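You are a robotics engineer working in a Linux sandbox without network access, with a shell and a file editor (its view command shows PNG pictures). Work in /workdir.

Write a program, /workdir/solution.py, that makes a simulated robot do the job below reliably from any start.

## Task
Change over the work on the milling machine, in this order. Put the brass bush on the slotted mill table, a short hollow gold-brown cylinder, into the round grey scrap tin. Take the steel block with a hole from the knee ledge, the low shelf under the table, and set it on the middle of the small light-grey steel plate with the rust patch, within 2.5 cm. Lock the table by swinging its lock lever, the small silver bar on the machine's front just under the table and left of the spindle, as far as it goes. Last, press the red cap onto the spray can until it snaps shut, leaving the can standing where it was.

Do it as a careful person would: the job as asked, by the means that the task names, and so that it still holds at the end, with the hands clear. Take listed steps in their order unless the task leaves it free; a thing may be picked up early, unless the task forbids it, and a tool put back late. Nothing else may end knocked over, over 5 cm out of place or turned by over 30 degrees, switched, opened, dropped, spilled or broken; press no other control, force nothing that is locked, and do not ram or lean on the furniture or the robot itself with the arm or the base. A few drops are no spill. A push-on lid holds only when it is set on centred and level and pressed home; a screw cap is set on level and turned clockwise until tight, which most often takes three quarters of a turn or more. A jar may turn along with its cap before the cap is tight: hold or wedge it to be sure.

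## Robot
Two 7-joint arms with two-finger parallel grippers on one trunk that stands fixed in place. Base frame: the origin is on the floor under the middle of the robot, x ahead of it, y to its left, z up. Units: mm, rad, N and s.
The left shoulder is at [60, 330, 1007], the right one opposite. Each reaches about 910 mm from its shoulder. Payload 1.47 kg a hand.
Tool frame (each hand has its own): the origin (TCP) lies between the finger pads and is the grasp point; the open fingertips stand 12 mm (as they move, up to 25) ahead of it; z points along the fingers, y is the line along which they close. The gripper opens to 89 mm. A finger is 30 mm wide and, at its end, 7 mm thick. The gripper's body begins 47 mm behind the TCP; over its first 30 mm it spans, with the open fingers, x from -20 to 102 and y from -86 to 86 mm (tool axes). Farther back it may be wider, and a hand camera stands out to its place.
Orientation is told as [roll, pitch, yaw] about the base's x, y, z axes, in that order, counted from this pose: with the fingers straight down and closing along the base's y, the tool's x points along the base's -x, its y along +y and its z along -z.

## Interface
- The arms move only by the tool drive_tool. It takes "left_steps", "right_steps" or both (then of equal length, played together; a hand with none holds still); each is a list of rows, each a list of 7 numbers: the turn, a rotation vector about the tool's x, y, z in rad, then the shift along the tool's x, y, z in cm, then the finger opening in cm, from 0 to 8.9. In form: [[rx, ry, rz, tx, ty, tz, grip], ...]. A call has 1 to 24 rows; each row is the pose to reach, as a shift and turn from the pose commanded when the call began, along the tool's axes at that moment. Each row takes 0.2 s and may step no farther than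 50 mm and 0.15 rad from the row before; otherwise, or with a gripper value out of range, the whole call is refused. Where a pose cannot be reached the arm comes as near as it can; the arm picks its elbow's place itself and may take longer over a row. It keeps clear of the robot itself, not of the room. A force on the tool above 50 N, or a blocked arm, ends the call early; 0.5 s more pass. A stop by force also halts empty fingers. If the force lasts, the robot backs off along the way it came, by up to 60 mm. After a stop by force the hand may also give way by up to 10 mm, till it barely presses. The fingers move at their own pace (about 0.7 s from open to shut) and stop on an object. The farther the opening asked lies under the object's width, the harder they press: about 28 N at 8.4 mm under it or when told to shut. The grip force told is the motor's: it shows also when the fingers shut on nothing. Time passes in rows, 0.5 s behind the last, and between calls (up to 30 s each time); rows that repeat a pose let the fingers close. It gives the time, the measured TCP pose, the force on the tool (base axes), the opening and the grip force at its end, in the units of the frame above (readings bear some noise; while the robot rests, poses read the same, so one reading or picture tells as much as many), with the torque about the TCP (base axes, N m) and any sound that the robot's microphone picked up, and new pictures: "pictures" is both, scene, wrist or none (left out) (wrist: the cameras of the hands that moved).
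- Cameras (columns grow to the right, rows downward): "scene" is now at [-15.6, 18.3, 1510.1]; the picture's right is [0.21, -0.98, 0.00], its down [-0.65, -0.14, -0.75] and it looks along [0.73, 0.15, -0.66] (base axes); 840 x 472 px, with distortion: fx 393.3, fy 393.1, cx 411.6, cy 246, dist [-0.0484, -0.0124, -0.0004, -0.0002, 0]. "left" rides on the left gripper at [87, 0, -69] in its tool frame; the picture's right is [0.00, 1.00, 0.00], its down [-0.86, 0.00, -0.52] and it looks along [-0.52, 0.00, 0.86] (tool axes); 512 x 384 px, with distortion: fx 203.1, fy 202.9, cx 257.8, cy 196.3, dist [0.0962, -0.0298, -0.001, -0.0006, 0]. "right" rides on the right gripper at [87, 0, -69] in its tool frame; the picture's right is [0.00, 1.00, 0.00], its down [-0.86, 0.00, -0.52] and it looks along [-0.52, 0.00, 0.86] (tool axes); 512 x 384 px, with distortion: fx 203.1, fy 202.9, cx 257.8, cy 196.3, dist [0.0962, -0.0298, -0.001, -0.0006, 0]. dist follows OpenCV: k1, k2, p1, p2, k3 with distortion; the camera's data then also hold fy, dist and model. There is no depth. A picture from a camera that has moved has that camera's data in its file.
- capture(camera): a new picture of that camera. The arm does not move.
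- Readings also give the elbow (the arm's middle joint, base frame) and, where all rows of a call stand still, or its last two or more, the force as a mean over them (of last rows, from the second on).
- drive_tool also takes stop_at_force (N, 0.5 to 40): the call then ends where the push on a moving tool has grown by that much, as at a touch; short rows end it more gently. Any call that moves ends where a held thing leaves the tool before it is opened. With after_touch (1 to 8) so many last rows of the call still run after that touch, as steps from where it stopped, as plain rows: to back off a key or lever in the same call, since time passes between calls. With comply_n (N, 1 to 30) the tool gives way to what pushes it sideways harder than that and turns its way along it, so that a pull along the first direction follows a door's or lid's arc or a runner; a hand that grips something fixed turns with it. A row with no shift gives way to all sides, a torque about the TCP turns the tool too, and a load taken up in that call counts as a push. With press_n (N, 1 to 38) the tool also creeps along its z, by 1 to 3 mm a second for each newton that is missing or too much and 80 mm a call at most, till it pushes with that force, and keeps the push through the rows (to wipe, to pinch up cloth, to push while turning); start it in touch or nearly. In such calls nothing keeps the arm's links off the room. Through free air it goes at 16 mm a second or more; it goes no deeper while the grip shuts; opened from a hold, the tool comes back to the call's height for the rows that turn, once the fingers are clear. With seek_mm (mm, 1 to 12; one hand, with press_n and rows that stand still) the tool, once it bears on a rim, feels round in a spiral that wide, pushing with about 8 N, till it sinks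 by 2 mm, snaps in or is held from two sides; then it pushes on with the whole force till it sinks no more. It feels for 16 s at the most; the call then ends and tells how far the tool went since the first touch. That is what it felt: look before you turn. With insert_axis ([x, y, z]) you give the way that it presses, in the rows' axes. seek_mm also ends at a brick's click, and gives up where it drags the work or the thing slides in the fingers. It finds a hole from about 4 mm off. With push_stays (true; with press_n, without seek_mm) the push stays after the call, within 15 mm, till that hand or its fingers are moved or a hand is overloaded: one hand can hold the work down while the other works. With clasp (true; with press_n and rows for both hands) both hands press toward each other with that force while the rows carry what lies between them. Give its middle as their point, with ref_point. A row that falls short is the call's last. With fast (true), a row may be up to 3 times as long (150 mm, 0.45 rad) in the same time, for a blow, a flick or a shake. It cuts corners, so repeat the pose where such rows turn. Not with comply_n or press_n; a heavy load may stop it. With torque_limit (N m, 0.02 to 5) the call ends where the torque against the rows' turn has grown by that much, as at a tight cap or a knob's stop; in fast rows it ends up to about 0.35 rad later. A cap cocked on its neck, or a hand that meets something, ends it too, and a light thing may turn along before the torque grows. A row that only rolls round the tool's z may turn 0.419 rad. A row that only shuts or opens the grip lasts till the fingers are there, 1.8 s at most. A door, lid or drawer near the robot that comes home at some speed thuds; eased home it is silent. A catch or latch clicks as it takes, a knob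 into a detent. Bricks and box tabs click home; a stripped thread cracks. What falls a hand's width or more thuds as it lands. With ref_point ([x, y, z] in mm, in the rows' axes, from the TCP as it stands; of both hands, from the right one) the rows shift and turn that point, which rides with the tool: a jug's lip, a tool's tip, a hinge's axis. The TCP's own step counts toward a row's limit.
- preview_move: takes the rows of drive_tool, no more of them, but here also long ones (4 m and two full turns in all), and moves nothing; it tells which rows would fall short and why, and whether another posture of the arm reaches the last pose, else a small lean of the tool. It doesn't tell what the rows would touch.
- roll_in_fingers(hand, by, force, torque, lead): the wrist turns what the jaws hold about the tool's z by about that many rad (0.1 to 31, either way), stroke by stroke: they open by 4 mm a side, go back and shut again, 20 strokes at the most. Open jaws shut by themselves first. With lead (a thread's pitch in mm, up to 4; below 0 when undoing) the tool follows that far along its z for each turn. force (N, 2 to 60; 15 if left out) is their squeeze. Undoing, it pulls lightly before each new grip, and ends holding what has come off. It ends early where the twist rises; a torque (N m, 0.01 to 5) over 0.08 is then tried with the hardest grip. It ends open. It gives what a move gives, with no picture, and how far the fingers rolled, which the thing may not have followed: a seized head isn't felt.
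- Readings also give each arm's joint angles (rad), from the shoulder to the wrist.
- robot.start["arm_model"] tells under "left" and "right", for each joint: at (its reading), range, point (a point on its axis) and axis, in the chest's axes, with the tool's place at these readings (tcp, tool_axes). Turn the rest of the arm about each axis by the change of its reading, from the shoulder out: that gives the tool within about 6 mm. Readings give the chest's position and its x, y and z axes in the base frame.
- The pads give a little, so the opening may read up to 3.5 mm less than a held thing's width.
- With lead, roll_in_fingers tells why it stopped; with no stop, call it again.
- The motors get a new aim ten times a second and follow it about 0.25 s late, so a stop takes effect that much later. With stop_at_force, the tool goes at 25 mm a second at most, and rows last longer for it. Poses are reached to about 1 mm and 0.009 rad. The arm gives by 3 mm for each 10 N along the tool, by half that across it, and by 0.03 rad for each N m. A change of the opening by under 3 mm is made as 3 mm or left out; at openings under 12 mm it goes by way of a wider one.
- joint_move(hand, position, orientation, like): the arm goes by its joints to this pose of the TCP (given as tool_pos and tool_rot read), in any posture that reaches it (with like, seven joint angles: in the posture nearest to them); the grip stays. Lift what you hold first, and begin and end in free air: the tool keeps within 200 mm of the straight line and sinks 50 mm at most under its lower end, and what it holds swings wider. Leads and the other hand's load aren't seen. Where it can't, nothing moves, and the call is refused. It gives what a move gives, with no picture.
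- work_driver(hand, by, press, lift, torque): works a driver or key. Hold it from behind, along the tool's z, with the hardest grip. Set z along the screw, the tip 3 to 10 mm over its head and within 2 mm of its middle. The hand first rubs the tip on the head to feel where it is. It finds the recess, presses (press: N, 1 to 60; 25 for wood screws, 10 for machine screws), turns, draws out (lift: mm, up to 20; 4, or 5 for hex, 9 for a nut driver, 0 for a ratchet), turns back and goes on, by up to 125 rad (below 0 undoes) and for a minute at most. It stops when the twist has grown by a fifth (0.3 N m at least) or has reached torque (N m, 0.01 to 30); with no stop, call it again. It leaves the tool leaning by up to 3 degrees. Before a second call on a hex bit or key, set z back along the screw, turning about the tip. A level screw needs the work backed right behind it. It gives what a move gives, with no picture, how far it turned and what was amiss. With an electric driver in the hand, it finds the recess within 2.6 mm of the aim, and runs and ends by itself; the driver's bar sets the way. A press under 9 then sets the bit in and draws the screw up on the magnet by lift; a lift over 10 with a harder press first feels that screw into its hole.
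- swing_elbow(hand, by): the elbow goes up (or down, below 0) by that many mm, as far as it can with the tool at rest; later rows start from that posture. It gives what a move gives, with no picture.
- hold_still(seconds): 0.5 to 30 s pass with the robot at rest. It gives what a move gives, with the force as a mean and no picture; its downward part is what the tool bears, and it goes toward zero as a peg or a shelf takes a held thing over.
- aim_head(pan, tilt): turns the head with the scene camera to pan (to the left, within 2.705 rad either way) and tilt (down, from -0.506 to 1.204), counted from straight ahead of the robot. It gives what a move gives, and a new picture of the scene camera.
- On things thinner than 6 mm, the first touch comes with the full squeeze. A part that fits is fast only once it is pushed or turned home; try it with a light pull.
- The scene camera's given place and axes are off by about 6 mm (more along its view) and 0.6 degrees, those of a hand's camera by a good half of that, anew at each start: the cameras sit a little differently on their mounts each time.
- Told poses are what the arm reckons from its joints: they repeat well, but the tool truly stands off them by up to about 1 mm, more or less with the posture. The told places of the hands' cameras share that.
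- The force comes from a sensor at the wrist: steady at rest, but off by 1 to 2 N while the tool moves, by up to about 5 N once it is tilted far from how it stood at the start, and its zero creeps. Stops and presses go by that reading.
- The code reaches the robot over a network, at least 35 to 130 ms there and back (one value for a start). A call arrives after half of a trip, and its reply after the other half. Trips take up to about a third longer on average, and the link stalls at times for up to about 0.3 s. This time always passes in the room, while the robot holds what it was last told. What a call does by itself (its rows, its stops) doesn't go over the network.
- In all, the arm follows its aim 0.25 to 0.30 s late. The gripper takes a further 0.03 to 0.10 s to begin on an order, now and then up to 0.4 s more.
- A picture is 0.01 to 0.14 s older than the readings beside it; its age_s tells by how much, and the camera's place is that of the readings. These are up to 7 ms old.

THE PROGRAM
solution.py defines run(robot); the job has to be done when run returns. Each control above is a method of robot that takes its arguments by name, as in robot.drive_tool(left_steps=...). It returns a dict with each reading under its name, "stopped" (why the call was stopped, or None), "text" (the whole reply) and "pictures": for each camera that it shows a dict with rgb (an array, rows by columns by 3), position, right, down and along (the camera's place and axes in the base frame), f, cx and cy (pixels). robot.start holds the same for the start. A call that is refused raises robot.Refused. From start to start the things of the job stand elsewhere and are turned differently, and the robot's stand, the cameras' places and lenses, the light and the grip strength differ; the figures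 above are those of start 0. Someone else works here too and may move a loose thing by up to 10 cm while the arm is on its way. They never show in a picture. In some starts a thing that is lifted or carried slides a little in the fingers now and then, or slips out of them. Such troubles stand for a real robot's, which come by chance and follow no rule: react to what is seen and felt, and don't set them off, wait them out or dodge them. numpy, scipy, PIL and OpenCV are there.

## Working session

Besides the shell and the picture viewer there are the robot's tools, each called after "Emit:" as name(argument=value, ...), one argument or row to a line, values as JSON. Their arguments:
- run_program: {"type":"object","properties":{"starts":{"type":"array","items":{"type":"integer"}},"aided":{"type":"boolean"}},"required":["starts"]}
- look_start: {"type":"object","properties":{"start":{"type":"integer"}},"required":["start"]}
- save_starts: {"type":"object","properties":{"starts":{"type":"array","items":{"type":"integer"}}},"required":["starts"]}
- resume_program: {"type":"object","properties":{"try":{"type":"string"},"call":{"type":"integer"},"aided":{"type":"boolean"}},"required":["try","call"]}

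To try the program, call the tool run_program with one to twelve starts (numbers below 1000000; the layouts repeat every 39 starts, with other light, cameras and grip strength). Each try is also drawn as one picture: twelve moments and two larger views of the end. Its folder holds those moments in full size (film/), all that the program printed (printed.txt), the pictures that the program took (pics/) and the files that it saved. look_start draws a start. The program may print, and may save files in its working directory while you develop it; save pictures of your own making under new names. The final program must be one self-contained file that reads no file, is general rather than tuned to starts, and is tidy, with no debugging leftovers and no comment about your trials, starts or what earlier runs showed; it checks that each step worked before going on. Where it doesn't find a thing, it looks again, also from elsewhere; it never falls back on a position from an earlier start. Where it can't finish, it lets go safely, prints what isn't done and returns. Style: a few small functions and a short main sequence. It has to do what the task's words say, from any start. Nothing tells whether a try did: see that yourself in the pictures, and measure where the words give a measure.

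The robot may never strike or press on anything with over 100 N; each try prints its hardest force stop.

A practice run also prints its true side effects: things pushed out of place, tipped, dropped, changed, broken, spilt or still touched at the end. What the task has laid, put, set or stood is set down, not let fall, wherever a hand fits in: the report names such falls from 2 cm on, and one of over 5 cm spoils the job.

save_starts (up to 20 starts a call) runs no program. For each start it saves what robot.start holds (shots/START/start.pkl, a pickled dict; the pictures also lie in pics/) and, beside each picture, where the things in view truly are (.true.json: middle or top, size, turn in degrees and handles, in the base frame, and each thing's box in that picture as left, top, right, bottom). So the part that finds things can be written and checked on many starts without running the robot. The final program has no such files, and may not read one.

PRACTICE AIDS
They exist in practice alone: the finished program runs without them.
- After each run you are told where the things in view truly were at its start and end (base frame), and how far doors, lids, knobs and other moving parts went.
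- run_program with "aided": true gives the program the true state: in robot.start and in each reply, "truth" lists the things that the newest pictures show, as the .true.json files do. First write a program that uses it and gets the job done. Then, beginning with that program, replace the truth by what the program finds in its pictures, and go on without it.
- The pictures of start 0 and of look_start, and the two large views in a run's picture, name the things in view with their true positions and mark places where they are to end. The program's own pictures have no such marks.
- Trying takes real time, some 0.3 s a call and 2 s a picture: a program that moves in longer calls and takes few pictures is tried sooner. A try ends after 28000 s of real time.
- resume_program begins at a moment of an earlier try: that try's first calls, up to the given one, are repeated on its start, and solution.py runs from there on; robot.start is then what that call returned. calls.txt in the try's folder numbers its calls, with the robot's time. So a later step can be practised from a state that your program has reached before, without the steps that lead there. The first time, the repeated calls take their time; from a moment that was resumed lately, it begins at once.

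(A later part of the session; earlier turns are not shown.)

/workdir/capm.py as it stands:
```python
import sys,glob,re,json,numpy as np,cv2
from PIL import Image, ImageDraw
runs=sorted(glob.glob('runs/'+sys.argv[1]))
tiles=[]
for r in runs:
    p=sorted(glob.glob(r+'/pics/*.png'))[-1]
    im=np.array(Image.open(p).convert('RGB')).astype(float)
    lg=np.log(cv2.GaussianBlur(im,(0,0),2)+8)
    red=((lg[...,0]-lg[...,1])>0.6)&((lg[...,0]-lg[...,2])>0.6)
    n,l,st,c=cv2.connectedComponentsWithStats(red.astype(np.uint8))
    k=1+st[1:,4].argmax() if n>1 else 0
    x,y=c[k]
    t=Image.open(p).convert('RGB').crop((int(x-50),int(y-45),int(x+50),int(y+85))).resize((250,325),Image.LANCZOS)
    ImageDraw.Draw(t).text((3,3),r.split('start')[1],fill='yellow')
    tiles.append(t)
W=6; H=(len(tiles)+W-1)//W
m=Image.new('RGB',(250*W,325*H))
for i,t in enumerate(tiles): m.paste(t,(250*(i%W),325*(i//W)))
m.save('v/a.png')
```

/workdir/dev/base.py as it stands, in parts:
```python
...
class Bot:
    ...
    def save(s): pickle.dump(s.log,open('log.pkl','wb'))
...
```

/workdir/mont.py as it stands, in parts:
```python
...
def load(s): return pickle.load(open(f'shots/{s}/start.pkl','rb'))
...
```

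View /workdir/v/a.png

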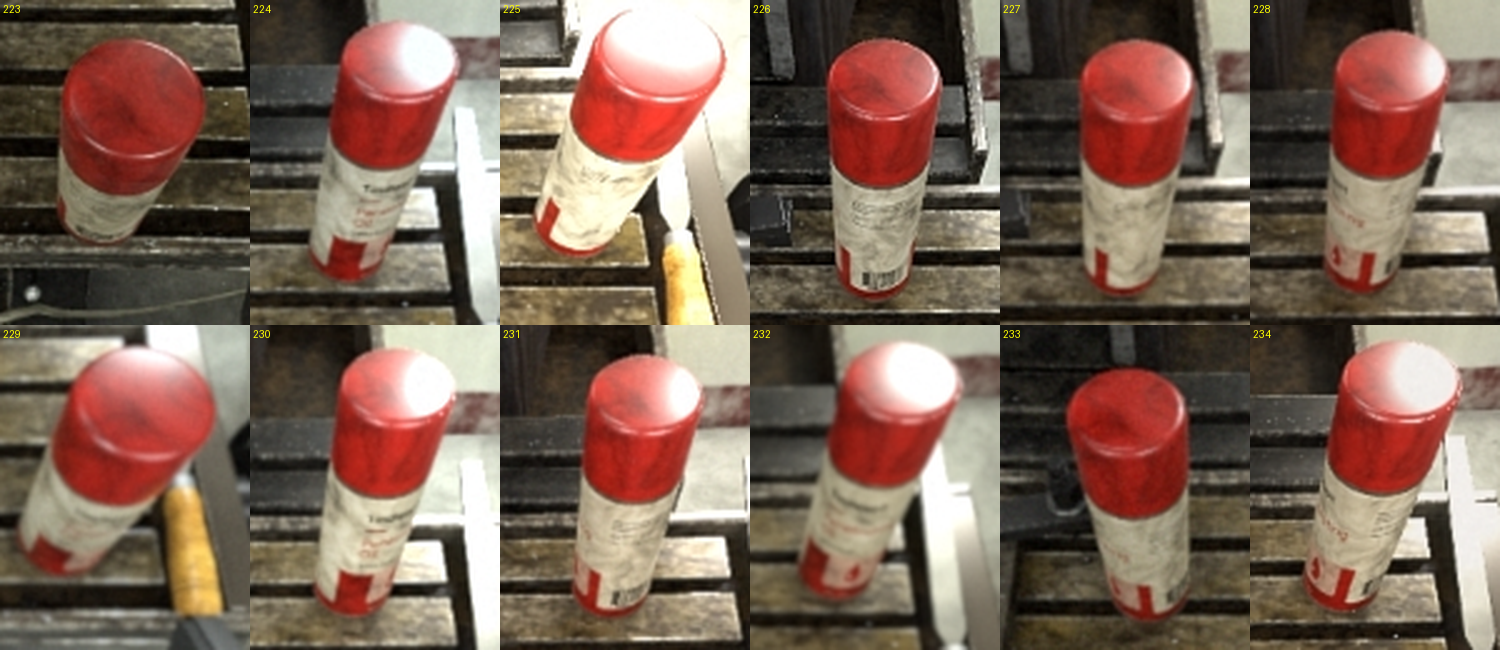

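Emit:
run_program(
  starts=[235,236,237,238,239,240,241,242,243,244,245,246],
)

```text
start 235: the program ran to its end; ended at 278 s after 159 calls; force stops 0; side effects: none; picture: runs/030_start235/film.png
truly, at the start (base frame, mm): blind bush middle [665.0, 233.0, 978.0], turned -90.0 degrees; scrap tin middle [589.0, 386.0, 970.0], turned -102.0 degrees; half-chamfered steel block middle [519.0, 174.0, 746.0], turned -45.0 degrees; steel plate middle [665.0, 233.0, 948.0], turned -90.0 degrees; table lock lever middle [570.0, 165.0, 815.0], turned to 0.0 degrees (shut 0.0, open 70.0); penetrating oil can middle [746.0, -201.0, 1021.0], turned 77.0 degrees; mains switch middle [558.0, -25.0, 1422.0], turned to 90.0 degrees (shut 0.0, open 90.0); lid middle [605.0, -130.0, 963.0], turned -90.0 degrees; spindle middle [725.0, 30.0, 1168.0], turned to 0.0 degrees (shut 0.0, open 360.0); quill middle [725.0, 30.0, 1292.0], slid to -0.0 (shut 0.0, open 60.0); mill table middle [699.0, 54.0, 911.0], slid to 0.0 (shut -60.0, open 60.0)
truly, at the end (base frame, mm): blind bush middle [587.0, 384.0, 974.0], turned -74.0 degrees; scrap tin middle [588.0, 385.0, 970.0], turned -102.0 degrees; half-chamfered steel block middle [665.0, 232.0, 974.0], turned -47.0 degrees; steel plate middle [665.0, 233.0, 948.0], turned -90.0 degrees; table lock lever middle [570.0, 172.0, 806.0], turned to 70.0 degrees (shut 0.0, open 70.0); penetrating oil can middle [744.0, -202.0, 1021.0], turned 77.0 degrees; raw steel block middle [373.0, -840.0, 922.0], turned -89.0 degrees; green tray middle [50.0, -920.0, 914.0], turned -89.0 degrees; red tray middle [330.0, -920.0, 914.0], turned -91.0 degrees; raw steel block middle [373.0, -920.0, 922.0], turned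 -86.0 degrees
truly, parts that move: table lock lever turns from 0 (shut) to 70 (open) degrees: 0 at the start, 0 to 70 on the way, 70 at the end; mains switch turns from 0 (shut) to 90 (open) degrees: 90 at the start, 90 to 90 on the way, 90 at the end; spindle turns from 0 (shut) to 360 (open) degrees: 0 at the start, 0 to 0 on the way, 0 at the end; quill slides from 0 (shut) to 60 (open) mm: -0 at the start, -0 to -0 on the way, -0 at the end; mill table slides from -60 (shut) to 60 (open) mm: 0 at the start, 0 to 0 on the way, 0 at the end; saddle lock lever turns from 0 (shut) to 70 (open) degrees: 0 at the start, 0 to 0 on the way, 0 at the end; right table handwheel turns from 0 (shut) to 360 (open) degrees: 0 at the start, 0 to 0 on the way, 0 at the end; left table handwheel turns from 0 (shut) to 360 (open) degrees: 0 at the start, 0 to 0 on the way, 0 at the end
All done.

start 236: the program ran to its end; ended at 239 s after 141 calls; force stops 0; side effects: none; picture: runs/030_start236/film.png
truly, at the start (base frame, mm): blind bush middle [665.0, 253.0, 978.0], turned -90.0 degrees; scrap tin middle [714.0, 394.0, 970.0], turned -170.0 degrees; half-chamfered steel block middle [492.0, 165.0, 746.0], turned -76.0 degrees; steel plate middle [665.0, 253.0, 948.0], turned -90.0 degrees; table lock lever middle [570.0, 165.0, 815.0], turned to 0.0 degrees (shut 0.0, open 70.0); penetrating oil can middle [642.0, -286.0, 1021.0], turned -100.0 degrees; mains switch middle [558.0, -25.0, 1422.0], turned to 90.0 degrees (shut 0.0, open 90.0); lid middle [605.0, -130.0, 963.0], turned -90.0 degrees; quill lock lever middle [693.0, -98.0, 1332.0], turned to 0.0 degrees (shut 0.0, open 80.0); spindle middle [725.0, 30.0, 1168.0], turned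 to 0.0 degrees (shut 0.0, open 360.0); quill middle [725.0, 30.0, 1292.0], slid to -0.0 (shut 0.0, open 60.0)
truly, at the end (base frame, mm): blind bush middle [716.0, 399.0, 974.0], turned -75.0 degrees; scrap tin middle [714.0, 397.0, 970.0], turned -170.0 degrees; half-chamfered steel block middle [664.0, 254.0, 974.0], turned -98.0 degrees; steel plate middle [665.0, 253.0, 948.0], turned -90.0 degrees; table lock lever middle [570.0, 172.0, 806.0], turned to 70.0 degrees (shut 0.0, open 70.0); penetrating oil can middle [641.0, -287.0, 1021.0], turned -99.0 degrees; raw steel block middle [373.0, -840.0, 922.0], turned -89.0 degrees; raw steel block middle [285.0, -920.0, 922.0], turned -95.0 degrees; green tray middle [50.0, -920.0, 914.0], turned -89.0 degrees; red tray middle [330.0, -920.0, 914.0], turned -91.0 degrees; raw steel block middle [373.0, -920.0, 922.0], turned -86.0 degrees; raw steel block middle [285.0, -1000.0, 922.0], turned -92.0 degrees; raw steel block middle [373.0, -1000.0, 922.0], turned -83.0 degrees
truly, parts that move: table lock lever turns from 0 (shut) to 70 (open) degrees: 0 at the start, 0 to 70 on the way, 70 at the end; mains switch turns from 0 (shut) to 90 (open) degrees: 90 at the start, 90 to 90 on the way, 90 at the end; quill lock lever turns from 0 (shut) to 80 (open) degrees: 0 at the start, 0 to 0 on the way, 0 at the end; spindle turns from 0 (shut) to 360 (open) degrees: 0 at the start, 0 to 0 on the way, 0 at the end; quill slides from 0 (shut) to 60 (open) mm: -0 at the start, -0 to -0 on the way, -0 at the end; saddle lock lever turns from 0 (shut) to 70 (open) degrees: 0 at the start, 0 to 0 on the way, 0 at the end; mill table slides from -60 (shut) to 60 (open) mm: 0 at the start, 0 to 0 on the way, 0 at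 the end; right table handwheel turns from 0 (shut) to 360 (open) degrees: 0 at the start, 0 to 0 on the way, 0 at the end
All done.

start 237: the program ran to its end; ended at 275 s after 158 calls; force stops 0; side effects: none; picture: runs/030_start237/film.png
truly, at the start (base frame, mm): blind bush middle [615.0, 296.0, 978.0], turned -90.0 degrees; scrap tin middle [595.0, 444.0, 970.0], turned -90.0 degrees; half-chamfered steel block middle [476.0, 221.0, 746.0], turned 58.0 degrees; steel plate middle [615.0, 296.0, 948.0], turned -90.0 degrees; table lock lever middle [520.0, 215.0, 815.0], turned to 0.0 degrees (shut 0.0, open 70.0); penetrating oil can middle [661.0, -236.0, 1021.0], turned -113.0 degrees; mains switch middle [508.0, 25.0, 1422.0], turned to 90.0 degrees (shut 0.0, open 90.0); speed dial middle [508.0, 25.0, 1475.0], turned to 0.0 degrees (shut -50.0, open 50.0); quill lock lever middle [643.0, -48.0, 1332.0], turned to 0.0 degrees (shut 0.0, open 80.0); quill middle [675.0, 80.0, 1292.0], slid to -0.0 (shut 0.0, open 60.0); lid middle [555.0, -80.0, 963.0], turned -90.0 degrees; spindle middle [675.0, 80.0, 1168.0], turned to 0.0 degrees (shut 0.0, open 360.0)
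truly, at the end (base frame, mm): blind bush middle [592.0, 447.0, 974.0], turned -74.0 degrees; scrap tin middle [592.0, 446.0, 970.0], turned -90.0 degrees; half-chamfered steel block middle [615.0, 296.0, 974.0], turned 48.0 degrees; steel plate middle [615.0, 296.0, 948.0], turned -90.0 degrees; table lock lever middle [520.0, 222.0, 806.0], turned to 70.0 degrees (shut 0.0, open 70.0); penetrating oil can middle [661.0, -236.0, 1021.0], turned -113.0 degrees; raw steel block middle [235.0, -790.0, 922.0], turned -98.0 degrees; red tray middle [280.0, -870.0, 914.0], turned -91.0 degrees; green tray middle [0.0, -870.0, 914.0], turned -89.0 degrees; plug gauge middle [-176.0, -799.0, 908.0], turned -75.0 degrees
truly, parts that move: table lock lever turns from 0 (shut) to 70 (open) degrees: 0 at the start, 0 to 70 on the way, 70 at the end; mains switch turns from 0 (shut) to 90 (open) degrees: 90 at the start, 90 to 90 on the way, 90 at the end; speed dial turns from -50 (shut) to 50 (open) degrees: 0 at the start, 0 to 0 on the way, 0 at the end; quill lock lever turns from 0 (shut) to 80 (open) degrees: 0 at the start, 0 to 0 on the way, 0 at the end; quill slides from 0 (shut) to 60 (open) mm: -0 at the start, -0 to -0 on the way, -0 at the end; spindle turns from 0 (shut) to 360 (open) degrees: 0 at the start, 0 to 0 on the way, 0 at the end; saddle lock lever turns from 0 (shut) to 70 (open) degrees: 0 at the start, 0 to 0 on the way, 0 at the end; mill table slides from -60 (shut) to 60 (open) mm: 0 at the start, 0 to 0 on the way, 0 at the end
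All done.

start 238: the program ran to its end; ended at 253 s after 145 calls; force stops 0; side effects: none; picture: runs/030_start238/film.png
truly, at the start (base frame, mm): blind bush middle [715.0, 247.0, 978.0], turned -90.0 degrees; scrap tin middle [795.0, 377.0, 970.0], turned 18.0 degrees; half-chamfered steel block middle [542.0, 165.0, 746.0], turned -76.0 degrees; steel plate middle [715.0, 247.0, 948.0], turned -90.0 degrees; table lock lever middle [620.0, 165.0, 815.0], turned to 0.0 degrees (shut 0.0, open 70.0); penetrating oil can middle [666.0, -289.0, 1021.0], turned -159.0 degrees; lid middle [655.0, -130.0, 963.0], turned -90.0 degrees; quill lock lever middle [743.0, -98.0, 1332.0], turned to 0.0 degrees (shut 0.0, open 80.0); spindle middle [775.0, 30.0, 1168.0], turned to 0.0 degrees (shut 0.0, open 360.0); quill middle [775.0, 30.0, 1292.0], slid to -0.0 (shut 0.0, open 60.0)
truly, at the end (base frame, mm): blind bush middle [791.0, 380.0, 974.0], turned -81.0 degrees; scrap tin middle [792.0, 379.0, 970.0], turned 17.0 degrees; half-chamfered steel block middle [714.0, 248.0, 974.0], turned -97.0 degrees; steel plate middle [715.0, 247.0, 948.0], turned -90.0 degrees; table lock lever middle [620.0, 172.0, 806.0], turned to 70.0 degrees (shut 0.0, open 70.0); penetrating oil can middle [666.0, -289.0, 1021.0], turned -159.0 degrees; green tray middle [100.0, -920.0, 914.0], turned -89.0 degrees; raw steel block middle [423.0, -840.0, 922.0], turned -89.0 degrees; plug gauge middle [-76.0, -849.0, 908.0], turned -75.0 degrees; red tray middle [380.0, -920.0, 914.0], turned -91.0 degrees; raw steel block middle [423.0, -920.0, 922.0], turned -86.0 degrees; raw steel block middle [335.0, -1000.0, 922.0], turned -92.0 degrees
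truly, parts that move: table lock lever turns from 0 (shut) to 70 (open) degrees: 0 at the start, 0 to 70 on the way, 70 at the end; quill lock lever turns from 0 (shut) to 80 (open) degrees: 0 at the start, 0 to 0 on the way, 0 at the end; spindle turns from 0 (shut) to 360 (open) degrees: 0 at the start, 0 to 0 on the way, 0 at the end; quill slides from 0 (shut) to 60 (open) mm: -0 at the start, -0 to -0 on the way, -0 at the end; saddle lock lever turns from 0 (shut) to 70 (open) degrees: 0 at the start, 0 to 0 on the way, 0 at the end; mill table slides from -60 (shut) to 60 (open) mm: 0 at the start, 0 to 0 on the way, 0 at the end; right table handwheel turns from 0 (shut) to 360 (open) degrees: 0 at the start, 0 to 0 on the way, 0 at the end; left table handwheel turns from 0 (shut) to 360 (open) degrees: 0 at the start, 0 to 0 on the way, 0 at the end
All done.

start 239: the program ran to its end; ended at 287 s after 162 calls; force stops 0; side effects: none; picture: runs/030_start239/film.png
truly, at the start (base frame, mm): blind bush middle [715.0, 176.0, 978.0], turned -90.0 degrees; scrap tin middle [759.0, 377.0, 970.0], turned 163.0 degrees; half-chamfered steel block middle [586.0, 174.0, 747.0], turned -38.0 degrees; steel plate middle [715.0, 176.0, 948.0], turned -90.0 degrees; table lock lever middle [620.0, 165.0, 815.0], turned to 0.0 degrees (shut 0.0, open 70.0); penetrating oil can middle [665.0, -257.0, 1021.0], turned -63.0 degrees; mains switch middle [608.0, -25.0, 1422.0], turned to 90.0 degrees (shut 0.0, open 90.0); speed dial middle [608.0, -25.0, 1475.0], turned to 0.0 degrees (shut -50.0, open 50.0); lid middle [655.0, -130.0, 963.0], turned -90.0 degrees; quill lock lever middle [743.0, -98.0, 1332.0], turned to 0.0 degrees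 (shut 0.0, open 80.0); spindle middle [775.0, 30.0, 1168.0], turned to 0.0 degrees (shut 0.0, open 360.0)
truly, at the end (base frame, mm): blind bush middle [760.0, 380.0, 974.0], turned -73.0 degrees; scrap tin middle [759.0, 378.0, 970.0], turned 163.0 degrees; half-chamfered steel block middle [715.0, 174.0, 974.0], turned -13.0 degrees; steel plate middle [715.0, 176.0, 948.0], turned -90.0 degrees; table lock lever middle [620.0, 172.0, 806.0], turned to 70.0 degrees (shut 0.0, open 70.0); penetrating oil can middle [664.0, -256.0, 1021.0], turned -62.0 degrees; green tray middle [100.0, -920.0, 914.0], turned -89.0 degrees; raw steel block middle [423.0, -840.0, 922.0], turned -89.0 degrees; plug gauge middle [-76.0, -849.0, 908.0], turned -75.0 degrees; red tray middle [380.0, -920.0, 914.0], turned -91.0 degrees
truly, parts that move: table lock lever turns from 0 (shut) to 70 (open) degrees: 0 at the start, 0 to 70 on the way, 70 at the end; mains switch turns from 0 (shut) to 90 (open) degrees: 90 at the start, 90 to 90 on the way, 90 at the end; speed dial turns from -50 (shut) to 50 (open) degrees: 0 at the start, 0 to 0 on the way, 0 at the end; quill lock lever turns from 0 (shut) to 80 (open) degrees: 0 at the start, 0 to 0 on the way, 0 at the end; spindle turns from 0 (shut) to 360 (open) degrees: 0 at the start, 0 to 0 on the way, 0 at the end; quill slides from 0 (shut) to 60 (open) mm: -0 at the start, -0 to -0 on the way, -0 at the end; saddle lock lever turns from 0 (shut) to 70 (open) degrees: 0 at the start, 0 to 0 on the way, 0 at the end; feed lever turns from 0 (shut) to 66 (open) degrees: -0 at the start, -0 to -0 on the way, -0 at the end
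set_block: the left hand did not get through (stopped in row 4 (left hand): the force on the tool changed by as much as was asked; the commanded pose now lies on the row's line, as far along as the tool got)
All done.

start 240: the program ran to its end; ended at 251 s after 142 calls; force stops 0; side effects: none; picture: runs/030_start240/film.png
truly, at the start (base frame, mm): blind bush middle [715.0, 246.0, 978.0], turned -90.0 degrees; scrap tin middle [735.0, 395.0, 970.0], turned -180.0 degrees; half-chamfered steel block middle [584.0, 166.0, 747.0], turned -88.0 degrees; steel plate middle [715.0, 246.0, 948.0], turned -90.0 degrees; table lock lever middle [620.0, 165.0, 815.0], turned to 0.0 degrees (shut 0.0, open 70.0); penetrating oil can middle [759.0, -216.0, 1021.0], turned 97.0 degrees; mains switch middle [608.0, -25.0, 1422.0], turned to 90.0 degrees (shut 0.0, open 90.0); speed dial middle [608.0, -25.0, 1475.0], turned to 0.0 degrees (shut -50.0, open 50.0); lid middle [655.0, -130.0, 963.0], turned -90.0 degrees; quill lock lever middle [743.0, -98.0, 1332.0], turned to 0.0 degrees (shut 0.0, open 80.0); stop button middle [611.0, -55.0, 1540.0], slid to -0.0 (shut 0.0, open 5.0); start button middle [611.0, 5.0, 1540.0], slid to -0.0 (shut 0.0, open 5.0); spindle middle [775.0, 30.0, 1168.0], turned to 0.0 degrees (shut 0.0, open 360.0); quill middle [775.0, 30.0, 1292.0], slid to -0.0 (shut 0.0, open 60.0)
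truly, at the end (base frame, mm): blind bush middle [732.0, 393.0, 974.0], turned -76.0 degrees; scrap tin middle [733.0, 394.0, 970.0], turned 180.0 degrees; half-chamfered steel block middle [718.0, 247.0, 974.0], turned -97.0 degrees; steel plate middle [715.0, 246.0, 948.0], turned -90.0 degrees; table lock lever middle [620.0, 172.0, 806.0], turned to 70.0 degrees (shut 0.0, open 70.0); penetrating oil can middle [757.0, -216.0, 1021.0], turned 97.0 degrees; green tray middle [100.0, -920.0, 914.0], turned -89.0 degrees; plug gauge middle [-76.0, -849.0, 908.0], turned -75.0 degrees
truly, parts that move: table lock lever turns from 0 (shut) to 70 (open) degrees: 0 at the start, 0 to 70 on the way, 70 at the end; mains switch turns from 0 (shut) to 90 (open) degrees: 90 at the start, 90 to 90 on the way, 90 at the end; speed dial turns from -50 (shut) to 50 (open) degrees: 0 at the start, 0 to 0 on the way, 0 at the end; quill lock lever turns from 0 (shut) to 80 (open) degrees: 0 at the start, 0 to 0 on the way, 0 at the end; stop button slides from 0 (shut) to 5 (open) mm: -0 at the start, -0 to -0 on the way, -0 at the end; start button slides from 0 (shut) to 5 (open) mm: -0 at the start, -0 to -0 on the way, -0 at the end; spindle turns from 0 (shut) to 360 (open) degrees: 0 at the start, 0 to 0 on the way, 0 at the end; quill slides from 0 (shut) to 60 (open) mm: -0 at the start, -0 to -0 on the way, -0 at the end
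All done.

start 241: the program ran to its end; ended at 290 s after 166 calls; force stops 0; side effects: none; picture: runs/030_start241/film.png
truly, at the start (base frame, mm): blind bush middle [608.0, -311.0, 978.0], turned -135.0 degrees; scrap tin middle [733.0, -246.0, 970.0], turned -157.0 degrees; half-chamfered steel block middle [498.0, -260.0, 746.0], turned 143.0 degrees; steel plate middle [608.0, -311.0, 948.0], turned -135.0 degrees; table lock lever middle [555.0, -322.0, 815.0], turned to 0.0 degrees (shut 0.0, open 70.0); penetrating oil can middle [367.0, -755.0, 1021.0], turned 83.0 degrees; quill lock lever middle [456.0, -595.0, 1332.0], turned to 0.0 degrees (shut 0.0, open 80.0)
truly, at the end (base frame, mm): blind bush middle [734.0, -249.0, 974.0], turned -130.0 degrees; scrap tin middle [733.0, -247.0, 970.0], turned -158.0 degrees; half-chamfered steel block middle [607.0, -313.0, 974.0], turned 130.0 degrees; steel plate middle [608.0, -311.0, 948.0], turned -135.0 degrees; table lock lever middle [560.0, -317.0, 806.0], turned to 70.0 degrees (shut 0.0, open 70.0); penetrating oil can middle [367.0, -756.0, 1021.0], turned 83.0 degrees; flat file middle [287.0, -818.0, 947.0], turned -139.0 degrees; right table handwheel middle [172.0, -858.0, 858.0], turned to 0.0 degrees (shut 0.0, open 360.0)
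truly, parts that move: table lock lever turns from 0 (shut) to 70 (open) degrees: 0 at the start, 0 to 70 on the way, 70 at the end; quill lock lever turns from 0 (shut) to 80 (open) degrees: 0 at the start, 0 to 0 on the way, 0 at the end; quill slides from 0 (shut) to 60 (open) mm: -0 at the start, -0 to -0 on the way, -0 at the end; spindle turns from 0 (shut) to 360 (open) degrees: 0 at the start, 0 to 0 on the way, 0 at the end; saddle lock lever turns from 0 (shut) to 70 (open) degrees: 0 at the start, 0 to 0 on the way, 0 at the end; mill table slides from -60 (shut) to 60 (open) mm: 0 at the start, 0 to 0 on the way, 0 at the end; right table handwheel turns from 0 (shut) to 360 (open) degrees: 0 at the start, 0 to 0 on the way, 0 at the end; orange air gun trigger turns from 0 (shut) to 14 (open) degrees: -0 at the start, -0 to -0 on the way, -0 at the end
All done.

start 242: the program ran to its end; ended at 249 s after 143 calls; force stops 0; side effects: none; picture: runs/030_start242/film.png
truly, at the start (base frame, mm): blind bush middle [665.0, 184.0, 978.0], turned -90.0 degrees; scrap tin middle [589.0, 367.0, 970.0], turned 171.0 degrees; half-chamfered steel block middle [492.0, 165.0, 746.0], turned -76.0 degrees; steel plate middle [665.0, 184.0, 948.0], turned -90.0 degrees; table lock lever middle [570.0, 165.0, 815.0], turned to 0.0 degrees (shut 0.0, open 70.0); penetrating oil can middle [637.0, -278.0, 1021.0], turned 108.0 degrees; lid middle [605.0, -130.0, 963.0], turned -90.0 degrees; quill lock lever middle [693.0, -98.0, 1332.0], turned to 0.0 degrees (shut 0.0, open 80.0); spindle middle [725.0, 30.0, 1168.0], turned to 0.0 degrees (shut 0.0, open 360.0); quill middle [725.0, 30.0, 1292.0], slid to -0.0 (shut 0.0, open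 60.0)
truly, at the end (base frame, mm): blind bush middle [591.0, 368.0, 974.0], turned -73.0 degrees; scrap tin middle [588.0, 367.0, 970.0], turned 171.0 degrees; half-chamfered steel block middle [665.0, 184.0, 974.0], turned -103.0 degrees; steel plate middle [665.0, 184.0, 948.0], turned -90.0 degrees; table lock lever middle [570.0, 172.0, 806.0], turned to 70.0 degrees (shut 0.0, open 70.0); penetrating oil can middle [637.0, -278.0, 1021.0], turned 108.0 degrees; raw steel block middle [373.0, -840.0, 922.0], turned -89.0 degrees; green tray middle [50.0, -920.0, 914.0], turned -89.0 degrees; red tray middle [330.0, -920.0, 914.0], turned -91.0 degrees; raw steel block middle [373.0, -920.0, 922.0], turned -86.0 degrees; raw steel block middle [373.0, -1000.0, 922.0], turned -83.0 degrees
truly, parts that move: table lock lever turns from 0 (shut) to 70 (open) degrees: 0 at the start, 0 to 70 on the way, 70 at the end; quill lock lever turns from 0 (shut) to 80 (open) degrees: 0 at the start, 0 to 0 on the way, 0 at the end; spindle turns from 0 (shut) to 360 (open) degrees: 0 at the start, 0 to 0 on the way, 0 at the end; quill slides from 0 (shut) to 60 (open) mm: -0 at the start, -0 to -0 on the way, -0 at the end; left table handwheel turns from 0 (shut) to 360 (open) degrees: 0 at the start, 0 to 0 on the way, 0 at the end; saddle lock lever turns from 0 (shut) to 70 (open) degrees: 0 at the start, 0 to 0 on the way, 0 at the end; mill table slides from -60 (shut) to 60 (open) mm: 0 at the start, 0 to 0 on the way, 0 at the end; right table handwheel turns from 0 (shut) to 360 (open) degrees: 0 at the start, 0 to 0 on the way, 0 at the end
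All done.

start 243: the program ran to its end; ended at 274 s after 154 calls; force stops 0; side effects: none; picture: runs/030_start243/film.png
truly, at the start (base frame, mm): blind bush middle [665.0, 279.0, 978.0], turned -90.0 degrees; scrap tin middle [650.0, 446.0, 970.0], turned 178.0 degrees; half-chamfered steel block middle [515.0, 223.0, 746.0], turned 92.0 degrees; steel plate middle [665.0, 279.0, 948.0], turned -90.0 degrees; table lock lever middle [570.0, 215.0, 815.0], turned to 0.0 degrees (shut 0.0, open 70.0); penetrating oil can middle [766.0, -192.0, 1021.0], turned -163.0 degrees; lid middle [605.0, -80.0, 963.0], turned -90.0 degrees; quill lock lever middle [693.0, -48.0, 1332.0], turned to 0.0 degrees (shut 0.0, open 80.0); spindle middle [725.0, 80.0, 1168.0], turned to 0.0 degrees (shut 0.0, open 360.0); quill middle [725.0, 80.0, 1292.0], slid to -0.0 (shut 0.0, open 60.0); flat file middle [731.0, -326.0, 947.0], turned -94.0 degrees; saddle lock lever middle [563.0, -122.0, 805.0], turned to 0.0 degrees (shut 0.0, open 70.0)
truly, at the end (base frame, mm): blind bush middle [650.0, 451.0, 974.0], turned -72.0 degrees; scrap tin middle [649.0, 449.0, 970.0], turned 178.0 degrees; half-chamfered steel block middle [665.0, 277.0, 974.0], turned 135.0 degrees; steel plate middle [665.0, 279.0, 948.0], turned -90.0 degrees; table lock lever middle [570.0, 222.0, 806.0], turned to 70.0 degrees (shut 0.0, open 70.0); penetrating oil can middle [765.0, -192.0, 1021.0], turned -162.0 degrees; raw steel block middle [285.0, -790.0, 922.0], turned -98.0 degrees; green tray middle [50.0, -870.0, 914.0], turned -89.0 degrees; red tray middle [330.0, -870.0, 914.0], turned -91.0 degrees; plug gauge middle [-126.0, -799.0, 908.0], turned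 -75.0 degrees
truly, parts that move: table lock lever turns from 0 (shut) to 70 (open) degrees: 0 at the start, 0 to 70 on the way, 70 at the end; quill lock lever turns from 0 (shut) to 80 (open) degrees: 0 at the start, 0 to 0 on the way, 0 at the end; spindle turns from 0 (shut) to 360 (open) degrees: 0 at the start, 0 to 0 on the way, 0 at the end; quill slides from 0 (shut) to 60 (open) mm: -0 at the start, -0 to -0 on the way, -0 at the end; saddle lock lever turns from 0 (shut) to 70 (open) degrees: 0 at the start, 0 to 0 on the way, 0 at the end; mill table slides from -60 (shut) to 60 (open) mm: 0 at the start, 0 to 0 on the way, 0 at the end; right table handwheel turns from 0 (shut) to 360 (open) degrees: 0 at the start, 0 to 0 on the way, 0 at the end; left table handwheel turns from 0 (shut) to 360 (open) degrees: 0 at the start, 0 to 0 on the way, 0 at the end
All done.

start 244: the program ran to its end; ended at 250 s after 144 calls; force stops 0; side effects: none; picture: runs/030_start244/film.png
truly, at the start (base frame, mm): blind bush middle [602.0, 206.0, 978.0], turned -90.0 degrees; scrap tin middle [587.0, 401.0, 970.0], turned -173.0 degrees; half-chamfered steel block middle [492.0, 165.0, 746.0], turned -76.0 degrees; steel plate middle [602.0, 206.0, 948.0], turned -90.0 degrees; table lock lever middle [570.0, 165.0, 815.0], turned to 0.0 degrees (shut 0.0, open 70.0); penetrating oil can middle [713.0, -165.0, 1021.0], turned 113.0 degrees; mains switch middle [558.0, -25.0, 1422.0], turned to 90.0 degrees (shut 0.0, open 90.0); quill lock lever middle [693.0, -98.0, 1332.0], turned to 0.0 degrees (shut 0.0, open 80.0); lid middle [605.0, -130.0, 963.0], turned -90.0 degrees; quill middle [725.0, 30.0, 1292.0], slid to -0.0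 (shut 0.0, open 60.0); spindle middle [725.0, 30.0, 1168.0], turned to 0.0 degrees (shut 0.0, open 360.0)
truly, at the end (base frame, mm): blind bush middle [586.0, 401.0, 974.0], turned -69.0 degrees; scrap tin middle [585.0, 401.0, 970.0], turned -173.0 degrees; half-chamfered steel block middle [601.0, 206.0, 974.0], turned -103.0 degrees; steel plate middle [602.0, 206.0, 948.0], turned -90.0 degrees; table lock lever middle [570.0, 172.0, 806.0], turned to 70.0 degrees (shut 0.0, open 70.0); penetrating oil can middle [714.0, -166.0, 1021.0], turned 113.0 degrees; green tray middle [50.0, -920.0, 914.0], turned -89.0 degrees
truly, parts that move: table lock lever turns from 0 (shut) to 70 (open) degrees: 0 at the start, 0 to 70 on the way, 70 at the end; mains switch turns from 0 (shut) to 90 (open) degrees: 90 at the start, 90 to 90 on the way, 90 at the end; quill lock lever turns from 0 (shut) to 80 (open) degrees: 0 at the start, 0 to 0 on the way, 0 at the end; quill slides from 0 (shut) to 60 (open) mm: -0 at the start, -0 to -0 on the way, -0 at the end; spindle turns from 0 (shut) to 360 (open) degrees: 0 at the start, 0 to 0 on the way, 0 at the end; saddle lock lever turns from 0 (shut) to 70 (open) degrees: 0 at the start, 0 to 0 on the way, 0 at the end; mill table slides from -60 (shut) to 60 (open) mm: 0 at the start, 0 to 0 on the way, 0 at the end; right table handwheel turns from 0 (shut) to 360 (open) degrees: 0 at the start, 0 to 0 on the way, 0 at the end
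All done.

start 245: the program ran to its end; ended at 248 s after 145 calls; force stops 0; side effects: none; picture: runs/030_start245/film.png
truly, at the start (base frame, mm): blind bush middle [665.0, 303.0, 978.0], turned -90.0 degrees; scrap tin middle [645.0, 451.0, 970.0], turned -90.0 degrees; half-chamfered steel block middle [492.0, 215.0, 746.0], turned -76.0 degrees; steel plate middle [665.0, 303.0, 948.0], turned -90.0 degrees; table lock lever middle [570.0, 215.0, 815.0], turned to 0.0 degrees (shut 0.0, open 70.0); penetrating oil can middle [777.0, -120.0, 1021.0], turned -150.0 degrees; mains switch middle [558.0, 25.0, 1422.0], turned to 90.0 degrees (shut 0.0, open 90.0); lid middle [605.0, -80.0, 963.0], turned -90.0 degrees; quill lock lever middle [693.0, -48.0, 1332.0], turned to 0.0 degrees (shut 0.0, open 80.0); spindle middle [725.0, 80.0, 1168.0], turned to 0.0 degrees (shut 0.0, open 360.0); quill middle [725.0, 80.0, 1292.0], slid to -0.0 (shut 0.0, open 60.0)
truly, at the end (base frame, mm): blind bush middle [646.0, 453.0, 974.0], turned -76.0 degrees; scrap tin middle [643.0, 452.0, 970.0], turned -90.0 degrees; half-chamfered steel block middle [664.0, 303.0, 974.0], turned -92.0 degrees; steel plate middle [665.0, 303.0, 948.0], turned -90.0 degrees; table lock lever middle [570.0, 222.0, 806.0], turned to 70.0 degrees (shut 0.0, open 70.0); penetrating oil can middle [776.0, -122.0, 1021.0], turned -151.0 degrees; raw steel block middle [285.0, -790.0, 922.0], turned -98.0 degrees; green tray middle [50.0, -870.0, 914.0], turned -89.0 degrees; red tray middle [330.0, -870.0, 914.0], turned -91.0 degrees; plug gauge middle [-126.0, -799.0, 908.0], turned -75.0 degrees
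truly, parts that move: table lock lever turns from 0 (shut) to 70 (open) degrees: 0 at the start, 0 to 70 on the way, 70 at the end; mains switch turns from 0 (shut) to 90 (open) degrees: 90 at the start, 90 to 90 on the way, 90 at the end; quill lock lever turns from 0 (shut) to 80 (open) degrees: 0 at the start, 0 to 0 on the way, 0 at the end; spindle turns from 0 (shut) to 360 (open) degrees: 0 at the start, 0 to 0 on the way, 0 at the end; quill slides from 0 (shut) to 60 (open) mm: -0 at the start, -0 to -0 on the way, -0 at the end; saddle lock lever turns from 0 (shut) to 70 (open) degrees: 0 at the start, 0 to 0 on the way, 0 at the end; mill table slides from -60 (shut) to 60 (open) mm: 0 at the start, 0 to 0 on the way, 0 at the end; right table handwheel turns from 0 (shut) to 360 (open) degrees: 0 at the start, 0 to 0 on the way, 0 at the end
All done.

start 246: the program ran to its end; ended at 243 s after 139 calls; force stops 0; side effects: none; picture: runs/030_start246/film.png
truly, at the start (base frame, mm): blind bush middle [665.0, 254.0, 978.0], turned -90.0 degrees; scrap tin middle [645.0, 403.0, 970.0], turned -90.0 degrees; half-chamfered steel block middle [532.0, 170.0, 747.0], turned 63.0 degrees; steel plate middle [665.0, 254.0, 948.0], turned -90.0 degrees; table lock lever middle [570.0, 165.0, 815.0], turned to 0.0 degrees (shut 0.0, open 70.0); penetrating oil can middle [708.0, -255.0, 1021.0], turned 174.0 degrees; mains switch middle [558.0, -25.0, 1422.0], turned to 90.0 degrees (shut 0.0, open 90.0); speed dial middle [558.0, -25.0, 1475.0], turned to 0.0 degrees (shut -50.0, open 50.0); quill lock lever middle [693.0, -98.0, 1332.0], turned to 0.0 degrees (shut 0.0, open 80.0); lid middle [605.0, -130.0, 963.0], turned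 -90.0 degrees; spindle middle [725.0, 30.0, 1168.0], turned to 0.0 degrees (shut 0.0, open 360.0); quill middle [725.0, 30.0, 1292.0], slid to -0.0 (shut 0.0, open 60.0)
truly, at the end (base frame, mm): blind bush middle [641.0, 405.0, 974.0], turned -75.0 degrees; scrap tin middle [642.0, 404.0, 970.0], turned -90.0 degrees; half-chamfered steel block middle [666.0, 254.0, 974.0], turned 83.0 degrees; steel plate middle [665.0, 254.0, 948.0], turned -90.0 degrees; table lock lever middle [570.0, 172.0, 806.0], turned to 70.0 degrees (shut 0.0, open 70.0); penetrating oil can middle [707.0, -257.0, 1021.0], turned 174.0 degrees; green tray middle [50.0, -920.0, 914.0], turned -89.0 degrees; plug gauge middle [-126.0, -849.0, 908.0], turned -75.0 degrees
truly, parts that move: table lock lever turns from 0 (shut) to 70 (open) degrees: 0 at the start, 0 to 70 on the way, 70 at the end; mains switch turns from 0 (shut) to 90 (open) degrees: 90 at the start, 90 to 90 on the way, 90 at the end; speed dial turns from -50 (shut) to 50 (open) degrees: 0 at the start, 0 to 0 on the way, 0 at the end; quill lock lever turns from 0 (shut) to 80 (open) degrees: 0 at the start, 0 to 0 on the way, 0 at the end; spindle turns from 0 (shut) to 360 (open) degrees: 0 at the start, 0 to 0 on the way, 0 at the end; quill slides from 0 (shut) to 60 (open) mm: -0 at the start, -0 to -0 on the way, -0 at the end; saddle lock lever turns from 0 (shut) to 70 (open) degrees: 0 at the start, 0 to 0 on the way, 0 at the end; mill table slides from -60 (shut) to 60 (open) mm: 0 at the start, 0 to 0 on the way, 0 at the end
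All done.
```

```bash
cd /workdir && python capm.py '030_*' && cp v/a.png v/caps.png && sed -n 40,85p runs/030_start239/calls.txt | tr '\n' ';' && ls runs/030_start239/pics/*.png | xargs -n1 basename | tr '\n' ' '
```

```text
40 78.2 s joint_move;41 79.5 s drive_tool;42 79.6 s capture;43 86.0 s joint_move;44 87.4 s drive_tool;45 87.4 s capture;46 93.7 s joint_move;47 95.8 s joint_move;48 97.6 s drive_tool;49 100.7 s drive_tool;50 102.0 s drive_tool;51 102.1 s capture;52 104.0 s drive_tool;53 107.4 s drive_tool;54 108.5 s drive_tool;55 112.3 s drive_tool;56 114.2 s joint_move;57 115.8 s joint_move;58 117.3 s drive_tool;59 117.4 s capture;60 124.2 s joint_move;61 125.5 s drive_tool;62 125.6 s capture;63 131.0 s joint_move;64 132.6 s joint_move;65 134.3 s drive_tool;66 137.5 s drive_tool;67 138.5 s drive_tool;68 138.6 s capture;69 140.5 s drive_tool;70 143.7 s drive_tool;71 145.5 s drive_tool;72 147.0 s drive_tool;73 147.8 s drive_tool;74 151.7 s drive_tool;75 151.8 s capture;76 153.7 s drive_tool;77 153.8 s capture;78 157.4 s capture;79 159.9 s drive_tool;80 163.3 s drive_tool;81 164.8 s drive_tool;82 166.8 s drive_tool;83 167.8 s drive_tool;84 169.7 s joint_move;85 171.4 s drive_tool;000_left.png 000_right.png 000_scene.png 001_left.png 002_right.png 009_right.png 017_left.png 024_left.png 026_left.png 034_left.png 037_left.png 038_left.png 049_left.png 053_left.png 057_left.png 065_left.png 075_left.png 079_left.png 087_left.png 095_left.png 097_left.png 098_left.png 108_left.png 121_right.png 154_right.png 161_right.png 166_right.png 174_right.png 176_right.png 177_right.png 191_right.png 
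```

View /workdir/v/caps.png

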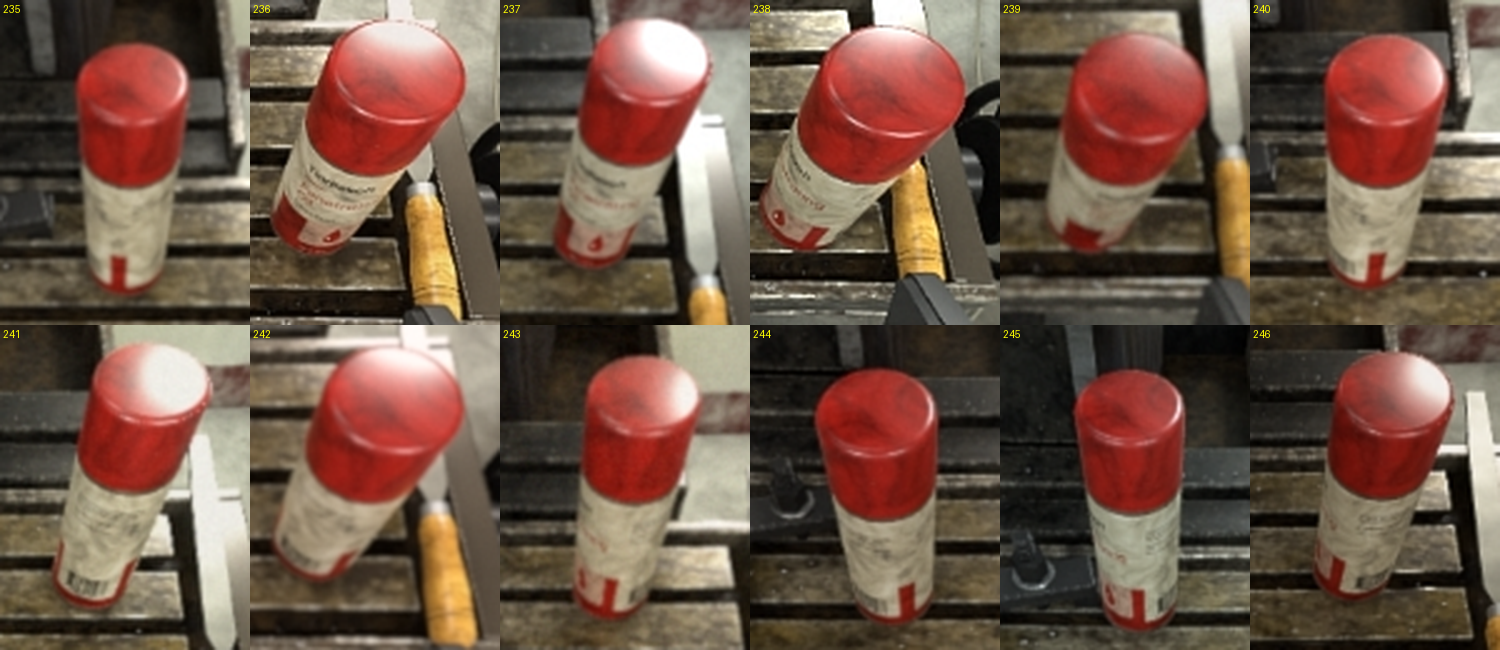

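```bash
cd /workdir && python - <<'E'
from PIL import Image, ImageDraw
import json
r='runs/030_start239/pics/'
names=['057_left','065_left','079_left','087_left']
m=Image.new('RGB',(1536,1152))
for i,n in enumerate(names):
    t=Image.open(r+n+'.png').convert('RGB').resize((768,576),Image.LANCZOS)
    ImageDraw.Draw(t).text((3,3),n,fill='yellow'); m.paste(t,(768*(i%2),576*(i//2)))
    j=json.load(open(r+n+'.json')); print(n,j['position'],j['along'])
m.save('v/a.png')
E
```

```text
057_left [553.6, 149.9, 1069.0] [0.1563, 0.0053, -0.9877]
065_left [523.8, 225.7, 920.4] [0.5212, -0.3929, -0.7576]
079_left [554.0, 150.2, 1069.3] [0.1523, 0.0035, -0.9884]
087_left [518.1, 175.4, 930.8] [0.3224, -0.2454, -0.9142]
```

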